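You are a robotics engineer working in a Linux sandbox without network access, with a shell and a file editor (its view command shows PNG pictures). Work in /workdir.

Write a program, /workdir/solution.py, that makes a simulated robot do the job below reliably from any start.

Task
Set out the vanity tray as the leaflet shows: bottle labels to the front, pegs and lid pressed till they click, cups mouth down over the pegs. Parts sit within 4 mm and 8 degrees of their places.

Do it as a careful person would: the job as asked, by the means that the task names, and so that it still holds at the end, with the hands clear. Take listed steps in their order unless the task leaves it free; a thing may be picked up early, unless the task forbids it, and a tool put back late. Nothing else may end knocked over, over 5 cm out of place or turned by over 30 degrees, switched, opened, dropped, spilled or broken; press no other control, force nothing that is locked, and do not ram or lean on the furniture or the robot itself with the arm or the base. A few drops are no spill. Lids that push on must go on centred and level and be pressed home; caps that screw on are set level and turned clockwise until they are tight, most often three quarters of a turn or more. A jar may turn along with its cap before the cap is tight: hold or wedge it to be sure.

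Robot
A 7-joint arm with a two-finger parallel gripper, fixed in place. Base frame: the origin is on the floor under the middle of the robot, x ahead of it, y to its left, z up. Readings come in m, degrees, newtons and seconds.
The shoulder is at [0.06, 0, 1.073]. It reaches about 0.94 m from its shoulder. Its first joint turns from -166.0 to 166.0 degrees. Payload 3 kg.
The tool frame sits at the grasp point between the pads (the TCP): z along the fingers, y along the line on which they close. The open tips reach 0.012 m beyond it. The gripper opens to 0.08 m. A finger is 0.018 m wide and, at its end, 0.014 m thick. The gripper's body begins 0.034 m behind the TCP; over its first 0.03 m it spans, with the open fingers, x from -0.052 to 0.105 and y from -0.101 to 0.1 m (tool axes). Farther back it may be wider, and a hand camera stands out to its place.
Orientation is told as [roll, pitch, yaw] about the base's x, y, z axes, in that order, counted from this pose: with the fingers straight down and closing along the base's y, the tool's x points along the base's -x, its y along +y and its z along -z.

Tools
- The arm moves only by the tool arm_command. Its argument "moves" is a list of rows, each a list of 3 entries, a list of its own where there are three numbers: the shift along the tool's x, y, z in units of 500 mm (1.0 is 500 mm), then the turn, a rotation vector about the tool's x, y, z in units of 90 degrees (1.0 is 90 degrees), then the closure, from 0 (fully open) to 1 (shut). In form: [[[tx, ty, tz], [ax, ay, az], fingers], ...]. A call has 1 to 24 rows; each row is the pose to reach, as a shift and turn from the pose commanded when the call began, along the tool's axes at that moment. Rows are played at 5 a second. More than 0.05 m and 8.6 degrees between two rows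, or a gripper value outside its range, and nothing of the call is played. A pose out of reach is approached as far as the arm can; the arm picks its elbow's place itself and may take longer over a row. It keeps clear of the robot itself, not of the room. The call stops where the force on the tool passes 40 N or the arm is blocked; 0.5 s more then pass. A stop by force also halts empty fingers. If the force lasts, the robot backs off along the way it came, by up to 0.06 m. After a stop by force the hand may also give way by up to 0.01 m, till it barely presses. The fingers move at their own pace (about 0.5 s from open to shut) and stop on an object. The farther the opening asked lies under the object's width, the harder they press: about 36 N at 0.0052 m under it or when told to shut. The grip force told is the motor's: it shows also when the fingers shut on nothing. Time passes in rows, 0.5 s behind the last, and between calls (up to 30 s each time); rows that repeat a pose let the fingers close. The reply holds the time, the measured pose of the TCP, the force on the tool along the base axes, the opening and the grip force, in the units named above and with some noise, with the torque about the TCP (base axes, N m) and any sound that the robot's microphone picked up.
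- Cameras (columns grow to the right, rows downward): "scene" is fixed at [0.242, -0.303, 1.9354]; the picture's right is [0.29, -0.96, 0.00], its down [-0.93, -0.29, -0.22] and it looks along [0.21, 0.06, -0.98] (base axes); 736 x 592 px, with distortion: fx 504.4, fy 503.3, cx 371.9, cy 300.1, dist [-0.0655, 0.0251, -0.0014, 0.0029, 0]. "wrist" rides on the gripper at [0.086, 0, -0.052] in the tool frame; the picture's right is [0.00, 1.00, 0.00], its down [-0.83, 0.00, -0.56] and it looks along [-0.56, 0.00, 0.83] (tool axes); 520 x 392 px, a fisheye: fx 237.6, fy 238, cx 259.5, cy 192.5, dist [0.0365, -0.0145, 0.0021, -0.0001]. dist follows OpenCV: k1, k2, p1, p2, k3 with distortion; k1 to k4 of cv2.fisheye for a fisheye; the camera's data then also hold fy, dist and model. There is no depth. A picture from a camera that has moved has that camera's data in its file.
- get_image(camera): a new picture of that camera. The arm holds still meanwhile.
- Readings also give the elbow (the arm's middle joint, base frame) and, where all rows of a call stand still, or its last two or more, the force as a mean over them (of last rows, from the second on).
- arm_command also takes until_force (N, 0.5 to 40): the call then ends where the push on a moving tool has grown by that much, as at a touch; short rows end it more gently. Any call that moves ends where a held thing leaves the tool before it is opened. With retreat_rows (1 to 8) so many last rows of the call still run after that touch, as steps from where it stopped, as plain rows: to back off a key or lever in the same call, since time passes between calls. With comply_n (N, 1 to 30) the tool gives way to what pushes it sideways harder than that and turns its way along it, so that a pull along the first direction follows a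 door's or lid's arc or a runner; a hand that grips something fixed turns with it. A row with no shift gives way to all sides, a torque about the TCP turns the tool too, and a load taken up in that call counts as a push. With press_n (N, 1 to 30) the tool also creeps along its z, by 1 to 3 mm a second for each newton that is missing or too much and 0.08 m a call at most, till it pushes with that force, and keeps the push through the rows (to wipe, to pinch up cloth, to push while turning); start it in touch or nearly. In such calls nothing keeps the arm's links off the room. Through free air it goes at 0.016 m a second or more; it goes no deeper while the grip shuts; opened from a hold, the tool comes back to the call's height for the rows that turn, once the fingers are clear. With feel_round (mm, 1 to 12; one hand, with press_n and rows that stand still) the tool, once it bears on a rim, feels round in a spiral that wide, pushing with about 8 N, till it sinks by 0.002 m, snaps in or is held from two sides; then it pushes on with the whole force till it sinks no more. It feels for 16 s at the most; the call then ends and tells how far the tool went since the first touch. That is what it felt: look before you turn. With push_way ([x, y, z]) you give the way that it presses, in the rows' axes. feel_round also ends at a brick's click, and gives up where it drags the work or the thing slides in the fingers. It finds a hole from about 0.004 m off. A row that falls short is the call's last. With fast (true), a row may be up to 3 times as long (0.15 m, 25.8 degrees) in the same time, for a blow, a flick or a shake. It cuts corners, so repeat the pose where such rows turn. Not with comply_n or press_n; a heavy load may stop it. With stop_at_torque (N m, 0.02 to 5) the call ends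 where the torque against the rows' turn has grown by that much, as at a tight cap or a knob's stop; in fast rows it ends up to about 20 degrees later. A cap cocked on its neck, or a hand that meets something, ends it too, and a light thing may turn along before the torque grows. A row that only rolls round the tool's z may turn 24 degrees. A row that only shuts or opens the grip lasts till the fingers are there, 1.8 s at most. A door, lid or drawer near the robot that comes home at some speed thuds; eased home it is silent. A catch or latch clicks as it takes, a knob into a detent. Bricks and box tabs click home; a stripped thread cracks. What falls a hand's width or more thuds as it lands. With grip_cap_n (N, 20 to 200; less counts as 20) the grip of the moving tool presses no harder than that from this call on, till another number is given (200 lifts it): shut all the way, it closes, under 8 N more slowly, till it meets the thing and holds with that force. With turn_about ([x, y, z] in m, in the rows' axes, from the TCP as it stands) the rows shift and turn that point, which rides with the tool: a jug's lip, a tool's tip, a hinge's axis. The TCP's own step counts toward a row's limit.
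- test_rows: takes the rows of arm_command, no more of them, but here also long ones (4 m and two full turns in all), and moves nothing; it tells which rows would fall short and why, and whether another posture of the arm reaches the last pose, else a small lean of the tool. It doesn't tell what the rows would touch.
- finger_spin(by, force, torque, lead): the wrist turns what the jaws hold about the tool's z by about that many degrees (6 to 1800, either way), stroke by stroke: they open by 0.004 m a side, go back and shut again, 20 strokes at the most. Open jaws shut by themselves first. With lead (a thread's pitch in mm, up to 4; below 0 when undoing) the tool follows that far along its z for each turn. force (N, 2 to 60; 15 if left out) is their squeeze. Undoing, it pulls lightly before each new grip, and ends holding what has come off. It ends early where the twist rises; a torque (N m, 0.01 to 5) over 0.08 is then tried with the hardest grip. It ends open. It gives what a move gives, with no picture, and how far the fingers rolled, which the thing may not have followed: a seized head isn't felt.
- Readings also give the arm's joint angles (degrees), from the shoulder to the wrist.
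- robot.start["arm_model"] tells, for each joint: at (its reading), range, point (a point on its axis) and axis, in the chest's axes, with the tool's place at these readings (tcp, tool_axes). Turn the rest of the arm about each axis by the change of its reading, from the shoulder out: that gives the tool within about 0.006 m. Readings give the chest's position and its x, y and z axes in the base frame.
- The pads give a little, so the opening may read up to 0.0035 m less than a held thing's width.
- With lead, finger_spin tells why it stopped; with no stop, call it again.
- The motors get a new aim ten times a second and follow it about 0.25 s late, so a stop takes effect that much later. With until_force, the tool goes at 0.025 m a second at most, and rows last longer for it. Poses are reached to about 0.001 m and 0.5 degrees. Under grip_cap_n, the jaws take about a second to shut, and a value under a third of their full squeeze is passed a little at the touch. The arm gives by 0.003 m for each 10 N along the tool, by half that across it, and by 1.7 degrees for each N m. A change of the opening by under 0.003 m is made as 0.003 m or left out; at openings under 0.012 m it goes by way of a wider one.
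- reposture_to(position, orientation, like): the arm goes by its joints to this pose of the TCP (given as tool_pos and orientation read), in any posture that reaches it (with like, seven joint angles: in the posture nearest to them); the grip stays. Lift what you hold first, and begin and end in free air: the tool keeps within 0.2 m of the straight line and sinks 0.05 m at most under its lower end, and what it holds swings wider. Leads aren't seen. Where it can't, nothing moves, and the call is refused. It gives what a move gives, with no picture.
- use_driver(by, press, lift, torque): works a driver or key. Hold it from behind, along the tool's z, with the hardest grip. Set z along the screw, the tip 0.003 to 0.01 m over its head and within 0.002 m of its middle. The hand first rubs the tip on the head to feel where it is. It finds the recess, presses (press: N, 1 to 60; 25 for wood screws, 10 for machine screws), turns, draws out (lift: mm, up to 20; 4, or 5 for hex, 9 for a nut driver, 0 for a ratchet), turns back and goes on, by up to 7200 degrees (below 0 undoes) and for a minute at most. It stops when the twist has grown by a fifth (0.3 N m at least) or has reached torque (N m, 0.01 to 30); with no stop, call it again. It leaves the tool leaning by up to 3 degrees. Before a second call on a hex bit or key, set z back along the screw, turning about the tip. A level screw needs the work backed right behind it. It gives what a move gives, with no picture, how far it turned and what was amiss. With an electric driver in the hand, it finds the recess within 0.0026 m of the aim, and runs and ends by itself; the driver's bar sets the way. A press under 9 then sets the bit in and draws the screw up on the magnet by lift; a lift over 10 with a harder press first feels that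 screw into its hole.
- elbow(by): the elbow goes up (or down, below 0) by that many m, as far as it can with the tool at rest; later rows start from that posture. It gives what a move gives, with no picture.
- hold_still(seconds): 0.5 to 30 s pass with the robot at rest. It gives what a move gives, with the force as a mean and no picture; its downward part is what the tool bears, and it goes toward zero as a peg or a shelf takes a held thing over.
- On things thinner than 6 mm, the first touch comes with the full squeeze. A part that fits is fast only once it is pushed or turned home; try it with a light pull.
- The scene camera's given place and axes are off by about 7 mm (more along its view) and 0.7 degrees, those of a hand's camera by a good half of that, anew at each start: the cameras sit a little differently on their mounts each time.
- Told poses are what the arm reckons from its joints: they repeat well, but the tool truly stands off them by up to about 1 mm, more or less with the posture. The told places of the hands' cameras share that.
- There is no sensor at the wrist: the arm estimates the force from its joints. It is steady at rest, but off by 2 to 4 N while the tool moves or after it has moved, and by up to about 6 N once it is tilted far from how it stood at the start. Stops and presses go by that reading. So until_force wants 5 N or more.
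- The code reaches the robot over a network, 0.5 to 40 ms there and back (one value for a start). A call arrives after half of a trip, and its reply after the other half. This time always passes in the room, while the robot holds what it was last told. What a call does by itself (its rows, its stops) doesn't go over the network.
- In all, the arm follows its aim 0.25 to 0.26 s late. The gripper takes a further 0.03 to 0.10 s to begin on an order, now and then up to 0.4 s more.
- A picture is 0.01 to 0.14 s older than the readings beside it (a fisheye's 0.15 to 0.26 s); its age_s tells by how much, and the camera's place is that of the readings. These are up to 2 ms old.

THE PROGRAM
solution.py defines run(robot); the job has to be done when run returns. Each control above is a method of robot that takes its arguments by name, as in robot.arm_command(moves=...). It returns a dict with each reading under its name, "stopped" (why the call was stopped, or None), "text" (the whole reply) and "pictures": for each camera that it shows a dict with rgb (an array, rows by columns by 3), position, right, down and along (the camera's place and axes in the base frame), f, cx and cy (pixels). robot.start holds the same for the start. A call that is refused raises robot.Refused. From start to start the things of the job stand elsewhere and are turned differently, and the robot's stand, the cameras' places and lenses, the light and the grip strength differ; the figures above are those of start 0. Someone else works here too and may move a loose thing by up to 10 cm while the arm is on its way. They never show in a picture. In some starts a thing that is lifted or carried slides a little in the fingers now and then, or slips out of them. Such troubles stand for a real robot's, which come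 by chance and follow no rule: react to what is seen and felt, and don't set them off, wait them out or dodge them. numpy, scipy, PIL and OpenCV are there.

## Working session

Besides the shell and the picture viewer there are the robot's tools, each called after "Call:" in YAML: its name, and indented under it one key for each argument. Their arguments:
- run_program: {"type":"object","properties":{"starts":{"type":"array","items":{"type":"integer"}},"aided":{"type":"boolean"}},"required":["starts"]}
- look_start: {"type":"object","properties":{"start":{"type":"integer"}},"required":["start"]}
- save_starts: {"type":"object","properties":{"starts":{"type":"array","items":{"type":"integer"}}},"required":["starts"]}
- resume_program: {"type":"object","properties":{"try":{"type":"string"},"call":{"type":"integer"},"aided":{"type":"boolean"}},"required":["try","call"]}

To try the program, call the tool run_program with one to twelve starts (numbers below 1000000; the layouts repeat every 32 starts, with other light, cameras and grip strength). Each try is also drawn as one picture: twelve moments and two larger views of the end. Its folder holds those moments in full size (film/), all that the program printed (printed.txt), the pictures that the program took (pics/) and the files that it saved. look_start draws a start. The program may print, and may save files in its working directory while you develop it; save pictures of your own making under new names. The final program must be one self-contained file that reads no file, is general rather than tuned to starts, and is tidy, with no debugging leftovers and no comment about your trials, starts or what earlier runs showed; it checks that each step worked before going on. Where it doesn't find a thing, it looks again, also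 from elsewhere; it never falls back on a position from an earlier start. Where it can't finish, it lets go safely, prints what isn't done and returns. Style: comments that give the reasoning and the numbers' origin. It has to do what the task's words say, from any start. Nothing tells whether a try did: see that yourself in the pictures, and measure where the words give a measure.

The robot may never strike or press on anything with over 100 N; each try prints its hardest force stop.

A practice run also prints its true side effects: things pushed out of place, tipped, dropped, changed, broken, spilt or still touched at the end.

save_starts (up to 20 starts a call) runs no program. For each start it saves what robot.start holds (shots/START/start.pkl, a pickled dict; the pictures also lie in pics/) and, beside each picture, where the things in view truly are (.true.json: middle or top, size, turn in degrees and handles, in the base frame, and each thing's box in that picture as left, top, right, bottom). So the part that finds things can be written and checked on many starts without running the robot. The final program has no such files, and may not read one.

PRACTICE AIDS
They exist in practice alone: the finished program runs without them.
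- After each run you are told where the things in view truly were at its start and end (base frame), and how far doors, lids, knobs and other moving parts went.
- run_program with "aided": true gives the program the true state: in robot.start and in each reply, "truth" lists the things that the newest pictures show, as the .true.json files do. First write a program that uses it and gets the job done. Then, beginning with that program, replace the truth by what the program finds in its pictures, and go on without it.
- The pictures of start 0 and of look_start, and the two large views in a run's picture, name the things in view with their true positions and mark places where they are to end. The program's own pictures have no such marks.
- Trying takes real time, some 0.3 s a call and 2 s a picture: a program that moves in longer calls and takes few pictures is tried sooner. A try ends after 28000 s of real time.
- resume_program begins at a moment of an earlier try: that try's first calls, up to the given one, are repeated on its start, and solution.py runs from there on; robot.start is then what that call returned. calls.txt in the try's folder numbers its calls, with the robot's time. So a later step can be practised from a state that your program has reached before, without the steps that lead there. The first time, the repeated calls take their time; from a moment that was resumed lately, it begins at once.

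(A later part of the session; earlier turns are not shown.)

Call:
run_program:
  starts: [300,301,302,303,304,305,306,307,308,309]

```text
start 300: the program ran to its end; ended at 862 s after 534 calls; force stops 0; side effects: none; picture: runs/047_start300/film.png
truly, at the start (base frame, m): hand wash dispenser middle [0.259, 0.673, 0.835], turned -162.0 degrees; amenity caddy middle [0.443, 0.506, 0.771], turned 48.0 degrees; shower cap carton middle [0.268, 0.431, 0.79], turned 46.0 degrees; cotton bud carton middle [0.661, 0.567, 0.79], turned 155.0 degrees; teal dental kit middle [0.493, 0.695, 0.84], turned 49.0 degrees; comb carton middle [0.467, 0.665, 0.82], turned 49.0 degrees; orange dental kit middle [0.444, 0.639, 0.84], turned 49.0 degrees; welcome sign middle [0.338, 0.516, 0.785], turned 49.0 degrees; rinse cup middle [0.844, 0.05, 0.782], turned 153.0 degrees; rinse cup middle [0.936, 0.127, 0.782], turned -150.0 degrees; shampoo miniature middle [0.414, 0.288, 0.781], turned 159.0 degrees; conditioner miniature middle [0.592, 0.048, 0.781], turned 119.0 degrees; shower gel miniature middle [0.673, 0.131, 0.781], turned -28.0 degrees; body lotion miniature middle [0.531, 0.211, 0.781], turned 28.0 degrees; china soap dish middle [0.375, 0.36, 0.751], turned -153.0 degrees; lavender soap middle [0.485, 0.262, 0.75], turned 136.0 degrees
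truly, at the end (base frame, m): hand wash dispenser middle [0.576, 0.471, 0.845], turned -45.0 degrees; amenity caddy middle [0.65, 0.403, 0.781], turned -45.0 degrees; shower cap carton middle [0.625, 0.41, 0.805], turned 135.0 degrees; cotton bud carton middle [0.657, 0.378, 0.805], turned 135.0 degrees; teal dental kit middle [0.637, 0.433, 0.85], turned -45.0 degrees; comb carton middle [0.659, 0.411, 0.83], turned -45.0 degrees; orange dental kit middle [0.681, 0.39, 0.85], turned -45.0 degrees; welcome sign middle [0.74, 0.182, 0.79], turned -45.0 degrees; rinse cup middle [0.769, 0.284, 0.792], turned 151.0 degrees; rinse cup middle [0.826, 0.226, 0.792], turned -75.0 degrees; shampoo miniature middle [0.58, 0.347, 0.791], turned -45.0 degrees; conditioner miniature middle [0.612, 0.314, 0.791], turned -44.0 degrees; shower gel miniature middle [0.643, 0.282, 0.791], turned -44.0 degrees; body lotion miniature middle [0.675, 0.25, 0.791], turned -46.0 degrees; china soap dish middle [0.524, 0.403, 0.761], turned 135.0 degrees; lavender soap middle [0.523, 0.403, 0.774], turned -44.0 degrees
The tray is set out.

start 301: the program ran to its end; ended at 833 s after 530 calls; force stops 0; side effects: none; picture: runs/047_start301/film.png
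truly, at the start (base frame, m): hand wash dispenser middle [0.379, 0.681, 0.835], turned 59.0 degrees; amenity caddy middle [0.272, 0.489, 0.771], turned 0.0 degrees; shower cap carton middle [0.275, 0.754, 0.79], turned -131.0 degrees; cotton bud carton middle [0.483, 0.549, 0.79], turned -117.0 degrees; teal dental kit middle [0.254, 0.622, 0.84], turned 45.0 degrees; comb carton middle [0.226, 0.594, 0.82], turned 45.0 degrees; orange dental kit middle [0.202, 0.57, 0.84], turned 45.0 degrees; welcome sign middle [0.088, 0.454, 0.785], turned 45.0 degrees; rinse cup middle [0.686, 0.034, 0.782], turned -35.0 degrees; rinse cup middle [0.772, 0.101, 0.782], turned 33.0 degrees; shampoo miniature middle [0.459, -0.001, 0.781], turned 177.0 degrees; conditioner miniature middle [0.161, 0.273, 0.781], turned -43.0 degrees; shower gel miniature middle [0.34, 0.151, 0.781], turned 137.0 degrees; body lotion miniature middle [0.496, 0.09, 0.781], turned -5.0 degrees; china soap dish middle [0.164, 0.381, 0.751], turned -23.0 degrees; lavender soap middle [0.296, 0.248, 0.75], turned 30.0 degrees
truly, at the end (base frame, m): hand wash dispenser middle [0.4, 0.436, 0.845], turned -44.0 degrees; amenity caddy middle [0.474, 0.367, 0.781], turned -45.0 degrees; shower cap carton middle [0.448, 0.375, 0.805], turned -46.0 degrees; cotton bud carton middle [0.479, 0.341, 0.805], turned -45.0 degrees; teal dental kit middle [0.461, 0.398, 0.85], turned -45.0 degrees; comb carton middle [0.483, 0.375, 0.83], turned -45.0 degrees; orange dental kit middle [0.505, 0.354, 0.85], turned -45.0 degrees; welcome sign middle [0.563, 0.147, 0.79], turned -45.0 degrees; rinse cup middle [0.593, 0.249, 0.792], turned -35.0 degrees; rinse cup middle [0.65, 0.191, 0.792], turned 31.0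 degrees; shampoo miniature middle [0.402, 0.311, 0.791], turned -45.0 degrees; conditioner miniature middle [0.435, 0.279, 0.791], turned -45.0 degrees; shower gel miniature middle [0.466, 0.247, 0.791], turned -45.0 degrees; body lotion miniature middle [0.498, 0.215, 0.791], turned -45.0 degrees; china soap dish middle [0.346, 0.367, 0.761], turned 135.0 degrees; lavender soap middle [0.346, 0.366, 0.774], turned 135.0 degrees
The tray is set out.

start 302: the program ran to its end; ended at 880 s after 552 calls; force stops 0; side effects: none; picture: runs/047_start302/film.png
truly, at the start (base frame, m): hand wash dispenser middle [0.509, 0.513, 0.835], turned 32.0 degrees; amenity caddy middle [0.408, 0.374, 0.771], turned 42.0 degrees; shower cap carton middle [0.281, 0.336, 0.79], turned 54.0 degrees; cotton bud carton middle [0.647, 0.599, 0.79], turned 163.0 degrees; teal dental kit middle [0.396, 0.552, 0.84], turned 45.0 degrees; comb carton middle [0.367, 0.523, 0.82], turned 45.0 degrees; orange dental kit middle [0.343, 0.499, 0.84], turned 45.0 degrees; welcome sign middle [0.229, 0.383, 0.785], turned 45.0 degrees; rinse cup middle [0.822, -0.058, 0.782], turned -61.0 degrees; rinse cup middle [0.964, 0.029, 0.782], turned 125.0 degrees; shampoo miniature middle [0.674, -0.076, 0.781], turned -147.0 degrees; conditioner miniature middle [0.491, 0.156, 0.781], turned -37.0 degrees; shower gel miniature middle [0.574, 0.024, 0.781], turned 156.0 degrees; body lotion miniature middle [0.449, 0.224, 0.781], turned 114.0 degrees; china soap dish middle [0.21, 0.531, 0.751], turned 156.0 degrees; lavender soap middle [0.353, 0.241, 0.75], turned -54.0 degrees
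truly, at the end (base frame, m): hand wash dispenser middle [0.54, 0.365, 0.845], turned -46.0 degrees; amenity caddy middle [0.616, 0.296, 0.781], turned -45.0 degrees; shower cap carton middle [0.59, 0.303, 0.805], turned 135.0 degrees; cotton bud carton middle [0.623, 0.27, 0.805], turned 135.0 degrees; teal dental kit middle [0.603, 0.328, 0.85], turned -45.0 degrees; comb carton middle [0.625, 0.305, 0.83], turned -45.0 degrees; orange dental kit middle [0.647, 0.283, 0.85], turned -45.0 degrees; welcome sign middle [0.706, 0.077, 0.79], turned -45.0 degrees; rinse cup middle [0.791, 0.121, 0.792], turned -60.0 degrees; rinse cup middle [0.734, 0.178, 0.792], turned 126.0 degrees; shampoo miniature middle [0.544, 0.24, 0.791], turned -43.0 degrees; conditioner miniature middle [0.577, 0.209, 0.791], turned -45.0 degrees; shower gel miniature middle [0.608, 0.176, 0.791], turned -47.0 degrees; body lotion miniature middle [0.639, 0.145, 0.791], turned -44.0 degrees; china soap dish middle [0.489, 0.297, 0.761], turned 135.0 degrees; lavender soap middle [0.49, 0.297, 0.774], turned 135.0 degrees
The tray is set out.

start 303: the program ran to its end; ended at 821 s after 531 calls; force stops 0; side effects: none; picture: runs/047_start303/film.png
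truly, at the start (base frame, m): hand wash dispenser middle [0.453, 0.611, 0.835], turned 23.0 degrees; amenity caddy middle [0.28, 0.495, 0.771], turned 22.0 degrees; shower cap carton middle [0.146, 0.658, 0.79], turned 98.0 degrees; cotton bud carton middle [0.046, 0.514, 0.79], turned -159.0 degrees; teal dental kit middle [0.292, 0.675, 0.84], turned 50.0 degrees; comb carton middle [0.267, 0.644, 0.82], turned 50.0 degrees; orange dental kit middle [0.245, 0.618, 0.84], turned 50.0 degrees; welcome sign middle [0.141, 0.492, 0.785], turned 50.0 degrees; rinse cup middle [0.662, -0.02, 0.782], turned -40.0 degrees; rinse cup middle [0.796, 0.132, 0.782], turned -39.0 degrees; shampoo miniature middle [0.528, -0.026, 0.781], turned 112.0 degrees; conditioner miniature middle [0.191, 0.355, 0.781], turned -1.0 degrees; shower gel miniature middle [0.605, -0.146, 0.781], turned 139.0 degrees; body lotion miniature middle [0.42, 0.147, 0.781], turned -27.0 degrees; china soap dish middle [0.248, 0.299, 0.751], turned -41.0 degrees; lavender soap middle [0.351, 0.087, 0.75], turned -44.0 degrees
truly, at the end (base frame, m): hand wash dispenser middle [0.4, 0.435, 0.845], turned -47.0 degrees; amenity caddy middle [0.474, 0.368, 0.781], turned -45.0 degrees; shower cap carton middle [0.449, 0.376, 0.805], turned 135.0 degrees; cotton bud carton middle [0.481, 0.341, 0.805], turned 134.0 degrees; teal dental kit middle [0.461, 0.398, 0.85], turned -46.0 degrees; comb carton middle [0.483, 0.376, 0.83], turned -45.0 degrees; orange dental kit middle [0.506, 0.355, 0.85], turned -45.0 degrees; welcome sign middle [0.563, 0.147, 0.79], turned -45.0 degrees; rinse cup middle [0.65, 0.192, 0.792], turned -40.0 degrees; rinse cup middle [0.592, 0.249, 0.792], turned -38.0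 degrees; shampoo miniature middle [0.403, 0.311, 0.791], turned -46.0 degrees; conditioner miniature middle [0.434, 0.279, 0.791], turned -44.0 degrees; shower gel miniature middle [0.467, 0.247, 0.791], turned -47.0 degrees; body lotion miniature middle [0.498, 0.216, 0.791], turned -45.0 degrees; china soap dish middle [0.347, 0.368, 0.761], turned -45.0 degrees; lavender soap middle [0.347, 0.368, 0.774], turned 136.0 degrees
The tray is set out.

start 304: the program ran to its end; ended at 917 s after 584 calls; force stops 0; side effects: none; picture: runs/047_start304/film.png
truly, at the start (base frame, m): hand wash dispenser middle [0.601, 0.615, 0.835], turned -15.0 degrees; amenity caddy middle [0.32, 0.457, 0.771], turned 137.0 degrees; shower cap carton middle [0.321, 0.728, 0.79], turned 86.0 degrees; cotton bud carton middle [0.179, 0.416, 0.79], turned 33.0 degrees; teal dental kit middle [0.361, 0.658, 0.84], turned 45.0 degrees; comb carton middle [0.332, 0.629, 0.82], turned 45.0 degrees; orange dental kit middle [0.308, 0.605, 0.84], turned 45.0 degrees; welcome sign middle [0.194, 0.489, 0.785], turned 45.0 degrees; rinse cup middle [0.741, 0.064, 0.782], turned -56.0 degrees; rinse cup middle [0.867, 0.187, 0.782], turned -51.0 degrees; shampoo miniature middle [0.524, 0.222, 0.781], turned 162.0 degrees; conditioner miniature middle [0.565, 0.156, 0.781], turned 42.0 degrees; shower gel miniature middle [0.496, 0.161, 0.781], turned 0.0 degrees; body lotion miniature middle [0.649, 0.461, 0.781], turned 64.0 degrees; china soap dish middle [0.249, 0.366, 0.751], turned -36.0 degrees; lavender soap middle [0.385, 0.316, 0.75], turned 14.0 degrees
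truly, at the end (base frame, m): hand wash dispenser middle [0.505, 0.471, 0.845], turned -43.0 degrees; amenity caddy middle [0.58, 0.402, 0.781], turned -45.0 degrees; shower cap carton middle [0.554, 0.409, 0.805], turned 135.0 degrees; cotton bud carton middle [0.587, 0.376, 0.805], turned -45.0 degrees; teal dental kit middle [0.568, 0.433, 0.85], turned -45.0 degrees; comb carton middle [0.589, 0.41, 0.83], turned -45.0 degrees; orange dental kit middle [0.611, 0.389, 0.85], turned -45.0 degrees; welcome sign middle [0.67, 0.182, 0.79], turned -45.0 degrees; rinse cup middle [0.699, 0.284, 0.792], turned -58.0 degrees; rinse cup middle [0.756, 0.226, 0.792], turned 68.0 degrees; shampoo miniature middle [0.508, 0.346, 0.791], turned -44.0 degrees; conditioner miniature middle [0.541, 0.315, 0.791], turned -44.0 degrees; shower gel miniature middle [0.573, 0.282, 0.791], turned -49.0 degrees; body lotion miniature middle [0.604, 0.251, 0.791], turned -42.0 degrees; china soap dish middle [0.454, 0.403, 0.761], turned 135.0 degrees; lavender soap middle [0.453, 0.404, 0.774], turned -45.0 degrees
dish: the fingers did not close on the dish.
The tray is set out.

start 305: the program ran to its end; ended at 1793 s after 848 calls; force stops 0; side effects: none; picture: runs/047_start305/film.png
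truly, at the start (base frame, m): hand wash dispenser middle [0.571, -0.01, 0.835], turned -89.0 degrees; amenity caddy middle [0.429, 0.019, 0.771], turned 13.0 degrees; shower cap carton middle [0.513, 0.237, 0.79], turned -178.0 degrees; cotton bud carton middle [0.664, -0.035, 0.79], turned 17.0 degrees; teal dental kit middle [0.574, 0.11, 0.84], turned -1.0 degrees; comb carton middle [0.534, 0.111, 0.82], turned -1.0 degrees; orange dental kit middle [0.5, 0.111, 0.84], turned -1.0 degrees; welcome sign middle [0.337, 0.111, 0.785], turned -1.0 degrees; rinse cup middle [0.426, -0.636, 0.782], turned -92.0 degrees; rinse cup middle [0.527, -0.584, 0.782], turned -94.0 degrees; shampoo miniature middle [0.265, -0.055, 0.781], turned 139.0 degrees; conditioner miniature middle [0.376, -0.075, 0.781], turned -84.0 degrees; shower gel miniature middle [0.333, -0.271, 0.781], turned 176.0 degrees; body lotion miniature middle [0.344, -0.341, 0.781], turned 129.0 degrees; china soap dish middle [0.309, 0.02, 0.751], turned 166.0 degrees; lavender soap middle [0.339, -0.168, 0.75], turned 15.0 degrees
truly, at the end (base frame, m): hand wash dispenser middle [0.541, -0.125, 0.845], turned -91.0 degrees; amenity caddy middle [0.544, -0.225, 0.781], turned -90.0 degrees; shower cap carton middle [0.531, -0.202, 0.805], turned -90.0 degrees; cotton bud carton middle [0.531, -0.247, 0.805], turned 90.0 degrees; teal dental kit middle [0.557, -0.194, 0.85], turned -90.0 degrees; comb carton middle [0.558, -0.225, 0.83], turned -90.0 degrees; orange dental kit middle [0.558, -0.256, 0.85], turned -90.0 degrees; welcome sign middle [0.452, -0.444, 0.79], turned -90.0 degrees; rinse cup middle [0.545, -0.474, 0.792], turned -92.0 degrees; rinse cup middle [0.545, -0.393,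 0.792], turned -95.0 degrees; shampoo miniature middle [0.455, -0.215, 0.791], turned -90.0 degrees; conditioner miniature middle [0.455, -0.26, 0.791], turned -91.0 degrees; shower gel miniature middle [0.455, -0.306, 0.791], turned -88.0 degrees; body lotion miniature middle [0.454, -0.35, 0.791], turned -87.0 degrees; china soap dish middle [0.455, -0.135, 0.761], turned -90.0 degrees; lavender soap middle [0.455, -0.135, 0.774], turned 90.0 degrees
right peg: the right peg does not go in.
While putting the right peg back: the right peg slipped out of the fingers.
right peg: the right peg slipped out of the fingers.
The comb is nowhere to be seen.
The comb is nowhere to be seen.
Not done: comb.

start 306: the program ran to its end; ended at 1842 s after 971 calls; force stops 0; side effects: vt mini1 on the floor; picture: runs/047_start306/film.png
truly, at the start (base frame, m): hand wash dispenser middle [0.451, 0.588, 0.835], turned 47.0 degrees; amenity caddy middle [0.109, 0.595, 0.771], turned 41.0 degrees; shower cap carton middle [0.341, 0.733, 0.79], turned 38.0 degrees; cotton bud carton middle [0.333, 0.469, 0.79], turned -75.0 degrees; teal dental kit middle [0.318, 0.618, 0.84], turned 45.0 degrees; comb carton middle [0.289, 0.59, 0.82], turned 45.0 degrees; orange dental kit middle [0.266, 0.566, 0.84], turned 45.0 degrees; welcome sign middle [0.152, 0.449, 0.785], turned 45.0 degrees; rinse cup middle [0.758, 0.022, 0.782], turned -34.0 degrees; rinse cup middle [0.874, 0.126, 0.782], turned -49.0 degrees; shampoo miniature middle [0.685, -0.116, 0.781], turned 44.0 degrees; conditioner miniature middle [0.588, -0.038, 0.781], turned 41.0 degrees; shower gel miniature middle [0.549, 0.056, 0.781], turned 81.0 degrees; body lotion miniature middle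 [0.466, 0.173, 0.781], turned -122.0 degrees; china soap dish middle [0.227, 0.331, 0.751], turned 175.0 degrees; lavender soap middle [0.3, 0.251, 0.75], turned -68.0 degrees
truly, at the end (base frame, m): hand wash dispenser middle [0.471, 0.435, 0.845], turned -44.0 degrees; amenity caddy middle [0.545, 0.367, 0.781], turned -45.0 degrees; shower cap carton middle [0.519, 0.373, 0.805], turned -45.0 degrees; cotton bud carton middle [0.552, 0.341, 0.805], turned -45.0 degrees; teal dental kit middle [0.532, 0.397, 0.85], turned -45.0 degrees; comb carton middle [0.554, 0.376, 0.83], turned -45.0 degrees; orange dental kit middle [0.576, 0.353, 0.85], turned -45.0 degrees; welcome sign middle [0.634, 0.147, 0.79], turned -45.0 degrees; rinse cup middle [0.72, 0.191, 0.792], turned 89.0 degrees; rinse cup middle [0.663, 0.248, 0.792], turned -3.0 degrees; shampoo miniature middle [0.473, 0.311, 0.791], turned -45.0 degrees; shower gel miniature middle [0.537, 0.247, 0.791], turned -45.0 degrees; body lotion miniature middle [0.569, 0.215, 0.791], turned -44.0 degrees; china soap dish middle [0.418, 0.368, 0.761], turned -45.0 degrees; lavender soap middle [0.418, 0.367, 0.774], turned 135.0 degrees; cotton pad jar middle [0.613, 0.3, 0.777], turned -111.0 degrees
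right peg: the right peg slipped out of the fingers.
right peg: the right peg does not go in.
right peg: the right peg does not go in.
right peg: held as it is now, it leaves the hand no room.
While putting the right peg back: held as it is now, it leaves the hand no room.
right cup: the right cup slipped out of the fingers.
caddy: the caddy slipped out of the fingers.
conditioner: the conditioner slipped out of the fingers.
There is no way to take the conditioner and set it in.
There is no way to take the conditioner and set it in.
There is no way to take the conditioner and set it in.
Not done: conditioner.

start 307: the program ran to its end; ended at 781 s after 510 calls; force stops 0; side effects: none; picture: runs/047_start307/film.png
truly, at the start (base frame, m): hand wash dispenser middle [0.609, 0.616, 0.835], turned -73.0 degrees; amenity caddy middle [0.331, 0.532, 0.771], turned 34.0 degrees; shower cap carton middle [0.443, 0.711, 0.79], turned 83.0 degrees; cotton bud carton middle [0.368, 0.795, 0.79], turned -100.0 degrees; teal dental kit middle [0.327, 0.687, 0.84], turned 47.0 degrees; comb carton middle [0.299, 0.658, 0.82], turned 47.0 degrees; orange dental kit middle [0.276, 0.633, 0.84], turned 47.0 degrees; welcome sign middle [0.166, 0.513, 0.785], turned 47.0 degrees; rinse cup middle [0.736, 0.108, 0.782], turned -54.0 degrees; rinse cup middle [0.811, 0.189, 0.782], turned -58.0 degrees; shampoo miniature middle [0.44, 0.099, 0.781], turned -130.0 degrees; conditioner miniature middle [0.341, 0.289, 0.781], turned -28.0 degrees; shower gel miniature middle [0.545, 0.175, 0.781], turned -130.0 degrees; body lotion miniature middle [0.478, 0.223, 0.781], turned 96.0 degrees; china soap dish middle [0.106, 0.648, 0.751], turned -174.0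 degrees; lavender soap middle [0.251, 0.377, 0.75], turned -119.0 degrees
truly, at the end (base frame, m): hand wash dispenser middle [0.47, 0.506, 0.845], turned -45.0 degrees; amenity caddy middle [0.544, 0.438, 0.781], turned -45.0 degrees; shower cap carton middle [0.518, 0.445, 0.805], turned 135.0 degrees; cotton bud carton middle [0.549, 0.412, 0.805], turned -45.0 degrees; teal dental kit middle [0.532, 0.469, 0.85], turned -45.0 degrees; comb carton middle [0.552, 0.447, 0.83], turned -46.0 degrees; orange dental kit middle [0.576, 0.425, 0.85], turned -45.0 degrees; welcome sign middle [0.634, 0.218, 0.79], turned -45.0 degrees; rinse cup middle [0.72, 0.261, 0.792], turned -55.0 degrees; rinse cup middle [0.664, 0.319, 0.792], turned -60.0 degrees; shampoo miniature middle [0.474, 0.382, 0.791], turned -44.0 degrees; conditioner miniature middle [0.505, 0.35, 0.791], turned -46.0 degrees; shower gel miniature middle [0.538, 0.318, 0.791], turned -47.0 degrees; body lotion miniature middle [0.57, 0.285, 0.791], turned -46.0 degrees; china soap dish middle [0.418, 0.439, 0.761], turned -45.0 degrees; lavender soap middle [0.417, 0.439, 0.774], turned -45.0 degrees
The tray is set out.

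start 308: the program ran to its end; ended at 906 s after 565 calls; force stops 0; side effects: none; picture: runs/047_start308/film.png
truly, at the start (base frame, m): hand wash dispenser middle [0.487, 0.594, 0.835], turned -133.0 degrees; amenity caddy middle [0.401, 0.506, 0.771], turned 40.0 degrees; shower cap carton middle [0.422, 0.656, 0.79], turned 162.0 degrees; cotton bud carton middle [0.215, 0.635, 0.79], turned 147.0 degrees; teal dental kit middle [0.374, 0.611, 0.84], turned 47.0 degrees; comb carton middle [0.347, 0.582, 0.82], turned 47.0 degrees; orange dental kit middle [0.324, 0.557, 0.84], turned 47.0 degrees; welcome sign middle [0.215, 0.436, 0.785], turned 47.0 degrees; rinse cup middle [0.767, -0.022, 0.782], turned -64.0 degrees; rinse cup middle [0.889, 0.085, 0.782], turned -50.0 degrees; shampoo miniature middle [0.487, 0.239, 0.781], turned -136.0 degrees; conditioner miniature middle [0.49, 0.158, 0.781], turned 83.0 degrees; shower gel miniature middle [0.581, 0.048, 0.781], turned 112.0 degrees; body lotion miniature middle [0.545, 0.106, 0.781], turned 164.0 degrees; china soap dish middle [0.305, 0.363, 0.751], turned 17.0 degrees; lavender soap middle [0.368, 0.287, 0.75], turned -49.0 degrees
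truly, at the end (base frame, m): hand wash dispenser middle [0.541, 0.435, 0.845], turned -44.0 degrees; amenity caddy middle [0.616, 0.367, 0.781], turned -45.0 degrees; shower cap carton middle [0.591, 0.374, 0.805], turned 135.0 degrees; cotton bud carton middle [0.622, 0.341, 0.805], turned 135.0 degrees; teal dental kit middle [0.602, 0.397, 0.85], turned -45.0 degrees; comb carton middle [0.625, 0.375, 0.83], turned -45.0 degrees; orange dental kit middle [0.647, 0.353, 0.85], turned -45.0 degrees; welcome sign middle [0.705, 0.147, 0.79], turned -45.0 degrees; rinse cup middle [0.791, 0.192, 0.792], turned -61.0 degrees; rinse cup middle [0.736, 0.249, 0.792], turned -47.0 degrees; shampoo miniature middle [0.545, 0.31, 0.791], turned -44.0 degrees; conditioner miniature middle [0.576, 0.279, 0.791], turned -46.0 degrees; shower gel miniature middle [0.608, 0.246, 0.791], turned -46.0 degrees; body lotion miniature middle [0.639, 0.215, 0.791], turned -43.0 degrees; china soap dish middle [0.489, 0.368, 0.761], turned -45.0 degrees; lavender soap middle [0.489, 0.369, 0.774], turned -45.0 degrees
The tray is set out.

start 309: the program ran to its end; ended at 883 s after 576 calls; force stops 0; side effects: none; picture: runs/047_start309/film.png
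truly, at the start (base frame, m): hand wash dispenser middle [0.402, 0.559, 0.835], turned -112.0 degrees; amenity caddy middle [0.381, 0.786, 0.771], turned -83.0 degrees; shower cap carton middle [0.163, 0.623, 0.79], turned -115.0 degrees; cotton bud carton middle [0.486, 0.639, 0.79], turned 118.0 degrees; teal dental kit middle [0.336, 0.631, 0.84], turned 45.0 degrees; comb carton middle [0.308, 0.603, 0.82], turned 45.0 degrees; orange dental kit middle [0.284, 0.579, 0.84], turned 45.0 degrees; welcome sign middle [0.17, 0.462, 0.785], turned 45.0 degrees; rinse cup middle [0.764, 0.057, 0.782], turned -45.0 degrees; rinse cup middle [0.848, 0.117, 0.782], turned -139.0 degrees; shampoo miniature middle [0.75, -0.063, 0.781], turned 135.0 degrees; conditioner miniature middle [0.557, 0.062, 0.781], turned -88.0 degrees; shower gel miniature middle [0.51, 0.23, 0.781], turned -75.0 degrees; body lotion miniature middle [0.371, 0.221, 0.781], turned -113.0 degrees; china soap dish middle [0.355, 0.326, 0.751], turned 146.0 degrees; lavender soap middle [0.269, 0.392, 0.75], turned -42.0 degrees
truly, at the end (base frame, m): hand wash dispenser middle [0.506, 0.47, 0.845], turned -46.0 degrees; amenity caddy middle [0.581, 0.403, 0.781], turned -45.0 degrees; shower cap carton middle [0.556, 0.409, 0.805], turned -45.0 degrees; cotton bud carton middle [0.588, 0.376, 0.805], turned 135.0 degrees; teal dental kit middle [0.569, 0.434, 0.85], turned -45.0 degrees; comb carton middle [0.59, 0.411, 0.83], turned -45.0 degrees; orange dental kit middle [0.612, 0.389, 0.85], turned -45.0 degrees; welcome sign middle [0.669, 0.183, 0.79], turned -45.0 degrees; rinse cup middle [0.756, 0.226, 0.792], turned -45.0 degrees; rinse cup middle [0.698, 0.284, 0.792], turned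 -139.0 degrees; shampoo miniature middle [0.509, 0.346, 0.791], turned -47.0 degrees; conditioner miniature middle [0.542, 0.315, 0.791], turned -45.0 degrees; shower gel miniature middle [0.572, 0.282, 0.791], turned -46.0 degrees; body lotion miniature middle [0.604, 0.251, 0.791], turned -45.0 degrees; china soap dish middle [0.453, 0.404, 0.761], turned -45.0 degrees; lavender soap middle [0.453, 0.403, 0.774], turned 135.0 degrees
body lotion: held as it is now, it leaves the hand no room.
The tray is set out.
```

```bash
cd /workdir; cat dev/mf.py; python3 dev/mf.py runs/047_start305 list 30 620 | cut -c1-110 | awk 'NR%1==0' | head -150
```

```text
"""montage of a final-build run's pictures by call number: mf.py RUN call.. ; 'list' prints calls"""
import cv2,numpy as np,sys,glob,os,json
d=sys.argv[1]
calls=[int(l.split()[0]) for l in open(d+'/calls.txt') if 'get_image' in l]
fs=sorted(glob.glob(d+'/pics/*_wrist.png'),key=lambda f:int(os.path.basename(f).split('_')[0]))
fs=fs[len(fs)-len(calls):]
by=dict(zip(calls,fs))
if sys.argv[2]=='list':
    a,b=int(sys.argv[3]),int(sys.argv[4])
    for c,f in by.items():
        if a<=c<=b:
            j=json.load(open(f.replace('.png','.json'))); print(c,j['position'],j['along'])
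    sys.exit()
ims=[]
for n in sys.argv[2:]:
    k=min(by,key=lambda c:abs(c-int(n)))
    im=cv2.imread(by[k]); im=np.clip(im*1.3,0,255).astype(np.uint8); cv2.putText(im,str(k),(5,20),0,0.7,(0,0,255),2); ims.append(im)
while len(ims)%3: ims.append(0*ims[0])
cv2.imwrite('/tmp/a.png',np.vstack([np.hstack(ims[i:i+3]) for i in range(0,len(ims),3)]))
30 [0.3629, 0.1294, 1.1525] [0.3031, 0.129, -0.9442]
33 [0.3785, -0.0904, 1.152] [0.3134, -0.0867, -0.9456]
36 [0.3106, -0.439, 1.1525] [0.1608, -0.2913, -0.9431]
38 [0.2959, -0.5742, 1.1521] [0.1248, -0.3067, -0.9436]
40 [0.3248, -0.7042, 1.019] [0.6509, -0.1569, -0.7428]
42 [0.3244, -0.7065, 0.8864] [0.6515, -0.1507, -0.7436]
46 [0.3259, -0.7062, 0.8489] [0.6449, -0.1525, -0.7489]
50 [0.4988, -0.4758, 0.8838] [0.3338, 0.5814, -0.742]
52 [0.4977, -0.4751, 0.864] [0.3414, 0.5764, -0.7426]
59 [0.5, -0.4762, 0.8778] [0.3253, 0.5739, -0.7516]
63 [0.4101, -0.6598, 1.0198] [-0.3096, -0.5914, -0.7445]
65 [0.4106, -0.659, 0.8864] [-0.3093, -0.5917, -0.7446]
69 [0.4091, -0.6604, 0.8489] [-0.3051, -0.5872, -0.7496]
73 [0.4792, -0.4092, 0.8851] [0.4744, -0.4718, -0.7432]
75 [0.4801, -0.4101, 0.8641] [0.4745, -0.4721, -0.743]
83 [0.4792, -0.4096, 0.8858] [0.4645, -0.4723, -0.7491]
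85 [0.4798, -0.41, 0.8657] [0.4647, -0.4724, -0.749]
109 [0.4985, -0.4554, 1.1099] [0.1474, -0.1575, -0.9765]
113 [0.5826, -0.5436, 1.1107] [-0.1451, 0.1532, -0.9775]
116 [0.4978, -0.54, 1.1097] [0.1468, 0.1446, -0.9786]
120 [0.5844, -0.4577, 1.1105] [-0.1573, -0.1469, -0.9766]
123 [0.4251, -0.6945, 1.1321] [0.0529, 0.198, -0.9788]
126 [0.5209, -0.5827, 1.1318] [0.0139, 0.2134, -0.9769]
128 [0.6408, -0.1517, 1.1298] [-0.1242, 0.1681, -0.9779]
130 [0.6387, 0.0848, 1.1321] [-0.1781, 0.1194, -0.9767]
134 [0.3614, 0.1768, 1.124] [0.3131, -0.096, -0.9449]
136 [0.4067, -0.0517, 1.1227] [0.1804, -0.2695, -0.9459]
139 [0.3576, -0.4326, 1.1233] [-0.0633, -0.3231, -0.9442]
141 [0.3432, -0.5724, 1.1229] [-0.1015, -0.3147, -0.9437]
143 [0.4905, -0.4201, 1.0128] [0.508, -0.5125, -0.6923]
145 [0.4894, -0.4202, 0.8412] [0.5072, -0.513, -0.6925]
149 [0.4914, -0.4216, 0.8057] [0.492, -0.5151, -0.7019]
154 [0.6224, -0.1612, 0.8449] [0.5635, 0.0037, -0.8261]
156 [0.6213, -0.1605, 0.8243] [0.567, -0.0002, -0.8237]
162 [0.6219, -0.1606, 0.8382] [0.5568, -0.0014, -0.8307]
167 [0.8242, -0.1615, 0.9918] [-0.8486, -0.0067, -0.5289]
169 [0.8252, -0.161, 0.7997] [-0.85, 0.0013, -0.5269]
172 [0.8193, -0.1611, 0.9917] [-0.8512, 0.0024, -0.5249]
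174 [0.8195, -0.161, 0.8003] [-0.851, 0.0022, -0.5253]
178 [0.8206, -0.16, 0.7682] [-0.8511, -0.0053, -0.5249]
185 [0.6135, -0.1507, 1.1104] [0.1983, -0.0605, -0.9783]
188 [0.7306, -0.1826, 1.1103] [-0.2036, 0.0522, -0.9776]
190 [0.6562, -0.2254, 1.1101] [0.0542, 0.2066, -0.9769]
193 [0.6878, -0.1083, 1.11] [-0.056, -0.2039, -0.9774]
198 [0.7535, -0.0079, 0.9096] [-0.6395, -0.2072, -0.7403]
202 [0.753, -0.0005, 0.8725] [-0.6268, -0.2419, -0.7408]
205 [0.2188, -0.4818, 0.9108] [0.3313, 0.5799, -0.7442]
207 [0.2189, -0.4813, 0.8911] [0.3347, 0.5793, -0.7431]
213 [0.2195, -0.4801, 0.9095] [0.3412, 0.5876, -0.7337]
215 [0.7112, -0.1271, 0.9907] [-0.5564, 0.6456, -0.5231]
217 [0.7108, -0.1285, 0.8007] [-0.5485, 0.6483, -0.5282]
221 [0.7064, -0.1302, 0.7677] [-0.5397, 0.6566, -0.5269]
227 [0.6383, -0.1685, 0.9252] [-0.4179, -0.243, -0.8754]
229 [0.6373, -0.1692, 0.9056] [-0.4181, -0.2429, -0.8754]
235 [0.6547, -0.1585, 0.9482] [-0.398, -0.2357, -0.8866]
238 [0.6697, -0.0994, 1.031] [-0.2859, -0.4956, -0.8202]
240 [0.6685, -0.0988, 0.8822] [-0.2862, -0.4956, -0.82]
244 [0.6728, -0.0995, 0.8451] [-0.2905, -0.493, -0.8201]
248 [0.5025, -0.4007, 0.8969] [0.2719, -0.4915, -0.8274]
250 [0.5013, -0.4008, 0.8778] [0.2765, -0.4861, -0.8291]
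258 [0.501, -0.4004, 0.8888] [0.2735, -0.4886, -0.8285]
260 [0.5283, -0.4975, 1.0315] [-0.003, -0.5653, -0.8249]
262 [0.5282, -0.498, 0.9067] [-0.0032, -0.5649, -0.8251]
269 [0.5269, -0.4986, 0.8569] [0.0011, -0.5596, -0.8288]
272 [0.5454, -0.3086, 0.9632] [-0.0042, -0.5584, -0.8295]
274 [0.5457, -0.3088, 0.9428] [-0.0042, -0.5581, -0.8297]
280 [0.5452, -0.3083, 0.9187] [0.0014, -0.5534, -0.8329]
283 [0.4265, -0.5495, 1.0325] [-0.0041, -0.5662, -0.8242]
285 [0.4264, -0.5507, 0.9069] [0.0003, -0.5599, -0.8286]
292 [0.4264, -0.55, 0.8561] [-0.0027, -0.5659, -0.8245]
296 [0.5445, -0.389, 0.9632] [0.0005, -0.5554, -0.8316]
298 [0.5447, -0.3887, 0.9425] [0.0034, -0.5635, -0.8261]
305 [0.5461, -0.3892, 0.9183] [-0.0069, -0.559, -0.8291]
307 [0.2119, -0.4455, 1.0191] [0.5819, -0.3361, -0.7404]
309 [0.2116, -0.4459, 0.8662] [0.577, -0.3397, -0.7427]
313 [0.213, -0.4463, 0.8302] [0.5819, -0.3339, -0.7416]
318 [0.5455, -0.2314, 0.8903] [-0.004, -0.6771, -0.736]
320 [0.5458, -0.2313, 0.8701] [-0.0037, -0.6771, -0.7359]
326 [0.5461, -0.2305, 0.8745] [-0.0035, -0.6765, -0.7364]
329 [0.3381, -0.5354, 1.0313] [-0.0009, -0.5599, -0.8286]
331 [0.3387, -0.535, 0.8489] [-0.001, -0.5597, -0.8287]
335 [0.3388, -0.5358, 0.8179] [-0.0005, -0.5684, -0.8227]
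339 [0.5684, -0.2406, 0.9158] [-0.143, -0.5519, -0.8216]
341 [0.5682, -0.2408, 0.8952] [-0.1433, -0.552, -0.8215]
348 [0.5674, -0.2402, 0.907] [-0.1484, -0.5482, -0.8231]
351 [0.3462, 0.0011, 1.0296] [0.5523, 0.1189, -0.8252]
353 [0.3459, -0.0014, 0.8838] [0.5492, 0.1231, -0.8266]
357 [0.3473, -0.0007, 0.8483] [0.5441, 0.1278, -0.8292]
361 [0.5442, -0.1407, 0.9078] [0.0052, -0.5635, -0.8261]
363 [0.5443, -0.1409, 0.8881] [0.005, -0.5635, -0.8261]
369 [0.5446, -0.141, 0.8946] [0.0066, -0.5597, -0.8287]
372 [0.6008, 0.2383, 1.0322] [-0.5644, -0.0126, -0.8254]
374 [0.601, 0.2388, 0.9206] [-0.5634, -0.017, -0.8259]
378 [0.5993, 0.2405, 0.8833] [-0.5632, -0.026, -0.8259]
382 [0.5312, -0.116, 0.9953] [0.0036, -0.5649, -0.8251]
384 [0.5307, -0.1158, 0.9753] [0.0034, -0.5648, -0.8253]
391 [0.5315, -0.1181, 0.9363] [0.0028, -0.5667, -0.8239]
395 [0.2234, -0.4744, 1.0313] [0.2791, 0.4874, -0.8274]
397 [0.2228, -0.4745, 0.921] [0.2793, 0.4865, -0.8278]
401 [0.2244, -0.4737, 0.8837] [0.2765, 0.4879, -0.828]
406 [0.5316, -0.163, 0.9944] [0.0064, -0.566, -0.8245]
408 [0.5325, -0.1632, 0.974] [0.0028, -0.5609, -0.8279]
415 [0.5314, -0.1644, 0.9366] [-0.0006, -0.5691, -0.8223]
418 [0.4147, 0.1112, 1.045] [0.5655, -0.0047, -0.8248]
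420 [0.4152, 0.1103, 1.0166] [0.5652, -0.0046, -0.8249]
424 [0.4162, 0.1094, 0.9771] [0.5594, 0.0039, -0.8289]
428 [0.5579, -0.1709, 1.0823] [0.0054, -0.5661, -0.8243]
430 [0.557, -0.171, 1.0612] [0.0052, -0.5658, -0.8245]
437 [0.5589, -0.172, 1.0259] [-0.0011, -0.5654, -0.8248]
439 [0.4366, 0.11, 1.0053] [0.7688, 0.0027, -0.6395]
441 [0.4377, 0.1095, 0.9533] [0.7687, 0.0018, -0.6396]
445 [0.4403, 0.1044, 0.9174] [0.76, 0.0373, -0.6489]
449 [0.5582, -0.1294, 1.0212] [-0.0023, -0.7681, -0.6403]
451 [0.5586, -0.1298, 1.0017] [-0.0022, -0.7682, -0.6402]
458 [0.5577, -0.129, 0.9616] [-0.0006, -0.7726, -0.6349]
461 [0.533, -0.2822, 1.0854] [0.0837, 0.1925, -0.9777]
463 [0.4885, 0.1133, 1.0464] [0.5629, -0.0296, -0.826]
465 [0.4895, 0.1141, 1.0166] [0.5625, -0.0295, -0.8262]
469 [0.4909, 0.1099, 0.9765] [0.5606, -0.0026, -0.8281]
473 [0.5592, -0.1088, 1.0809] [-0.0048, -0.5694, -0.8221]
475 [0.5595, -0.1085, 1.0612] [-0.0046, -0.5696, -0.8219]
482 [0.5561, -0.1071, 1.0252] [0.0082, -0.5763, -0.8173]
484 [0.4894, -0.0147, 1.0418] [0.5614, 0.0201, -0.8273]
486 [0.4896, -0.0147, 1.0116] [0.5613, 0.0197, -0.8274]
490 [0.4905, -0.0142, 0.9791] [0.5569, 0.0133, -0.8305]
494 [0.4597, -0.1262, 1.0379] [0.557, -0.0058, -0.8305]
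496 [0.4598, -0.1263, 1.0179] [0.5566, -0.0059, -0.8308]
502 [0.4596, -0.1277, 1.0206] [0.5655, -0.0018, -0.8247]
504 [0.3291, -0.0561, 1.0535] [0.0718, 0.3013, -0.9508]
506 [0.3294, -0.0566, 0.8676] [0.0727, 0.3049, -0.9496]
510 [0.3295, -0.0567, 0.8445] [0.0765, 0.3042, -0.9496]
515 [0.3168, -0.6046, 0.8837] [0.0001, 0.3171, -0.9484]
517 [0.3167, -0.6044, 0.8638] [-0.0, 0.317, -0.9484]
523 [0.3164, -0.6039, 0.8672] [-0.0006, 0.3166, -0.9486]
526 [0.2438, -0.443, 1.0196] [-0.0029, -0.673, -0.7396]
528 [0.244, -0.443, 0.833] [-0.0032, -0.6729, -0.7398]
532 [0.2441, -0.4436, 0.8104] [0.0024, -0.673, -0.7397]
537 [0.3627, -0.1732, 0.8664] [0.6703, -0.0018, -0.7421]
539 [0.3628, -0.1733, 0.8467] [0.6707, -0.0019, -0.7417]
545 [0.3639, -0.1718, 0.8422] [0.673, -0.0035, -0.7396]
548 [0.3155, -0.0779, 1.0315] [0.1497, -0.546, -0.8244]
550 [0.3147, -0.0785, 0.8413] [0.1484, -0.5469, -0.824]
554 [0.316, -0.0802, 0.8144] [0.1428, -0.5386, -0.8303]
558 [0.3632, -0.1364, 0.879] [0.5579, -0.001, -0.8299]
560 [0.3634, -0.1371, 0.8594] [0.558, -0.0011, -0.8298]
566 [0.3624, -0.1361, 0.8682] [0.558, -0.0022, -0.8298]
568 [0.2338, -0.0498, 1.0749] [-0.0994, 0.0184, -0.9949]
570 [0.2328, -0.0498, 0.9507] [-0.0999, 0.0176, -0.9949]
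574 [0.2354, -0.0498, 0.9185] [-0.1038, 0.013, -0.9946]
578 [0.309, -0.5196, 0.9596] [0.09, 0.0498, -0.9947]
```

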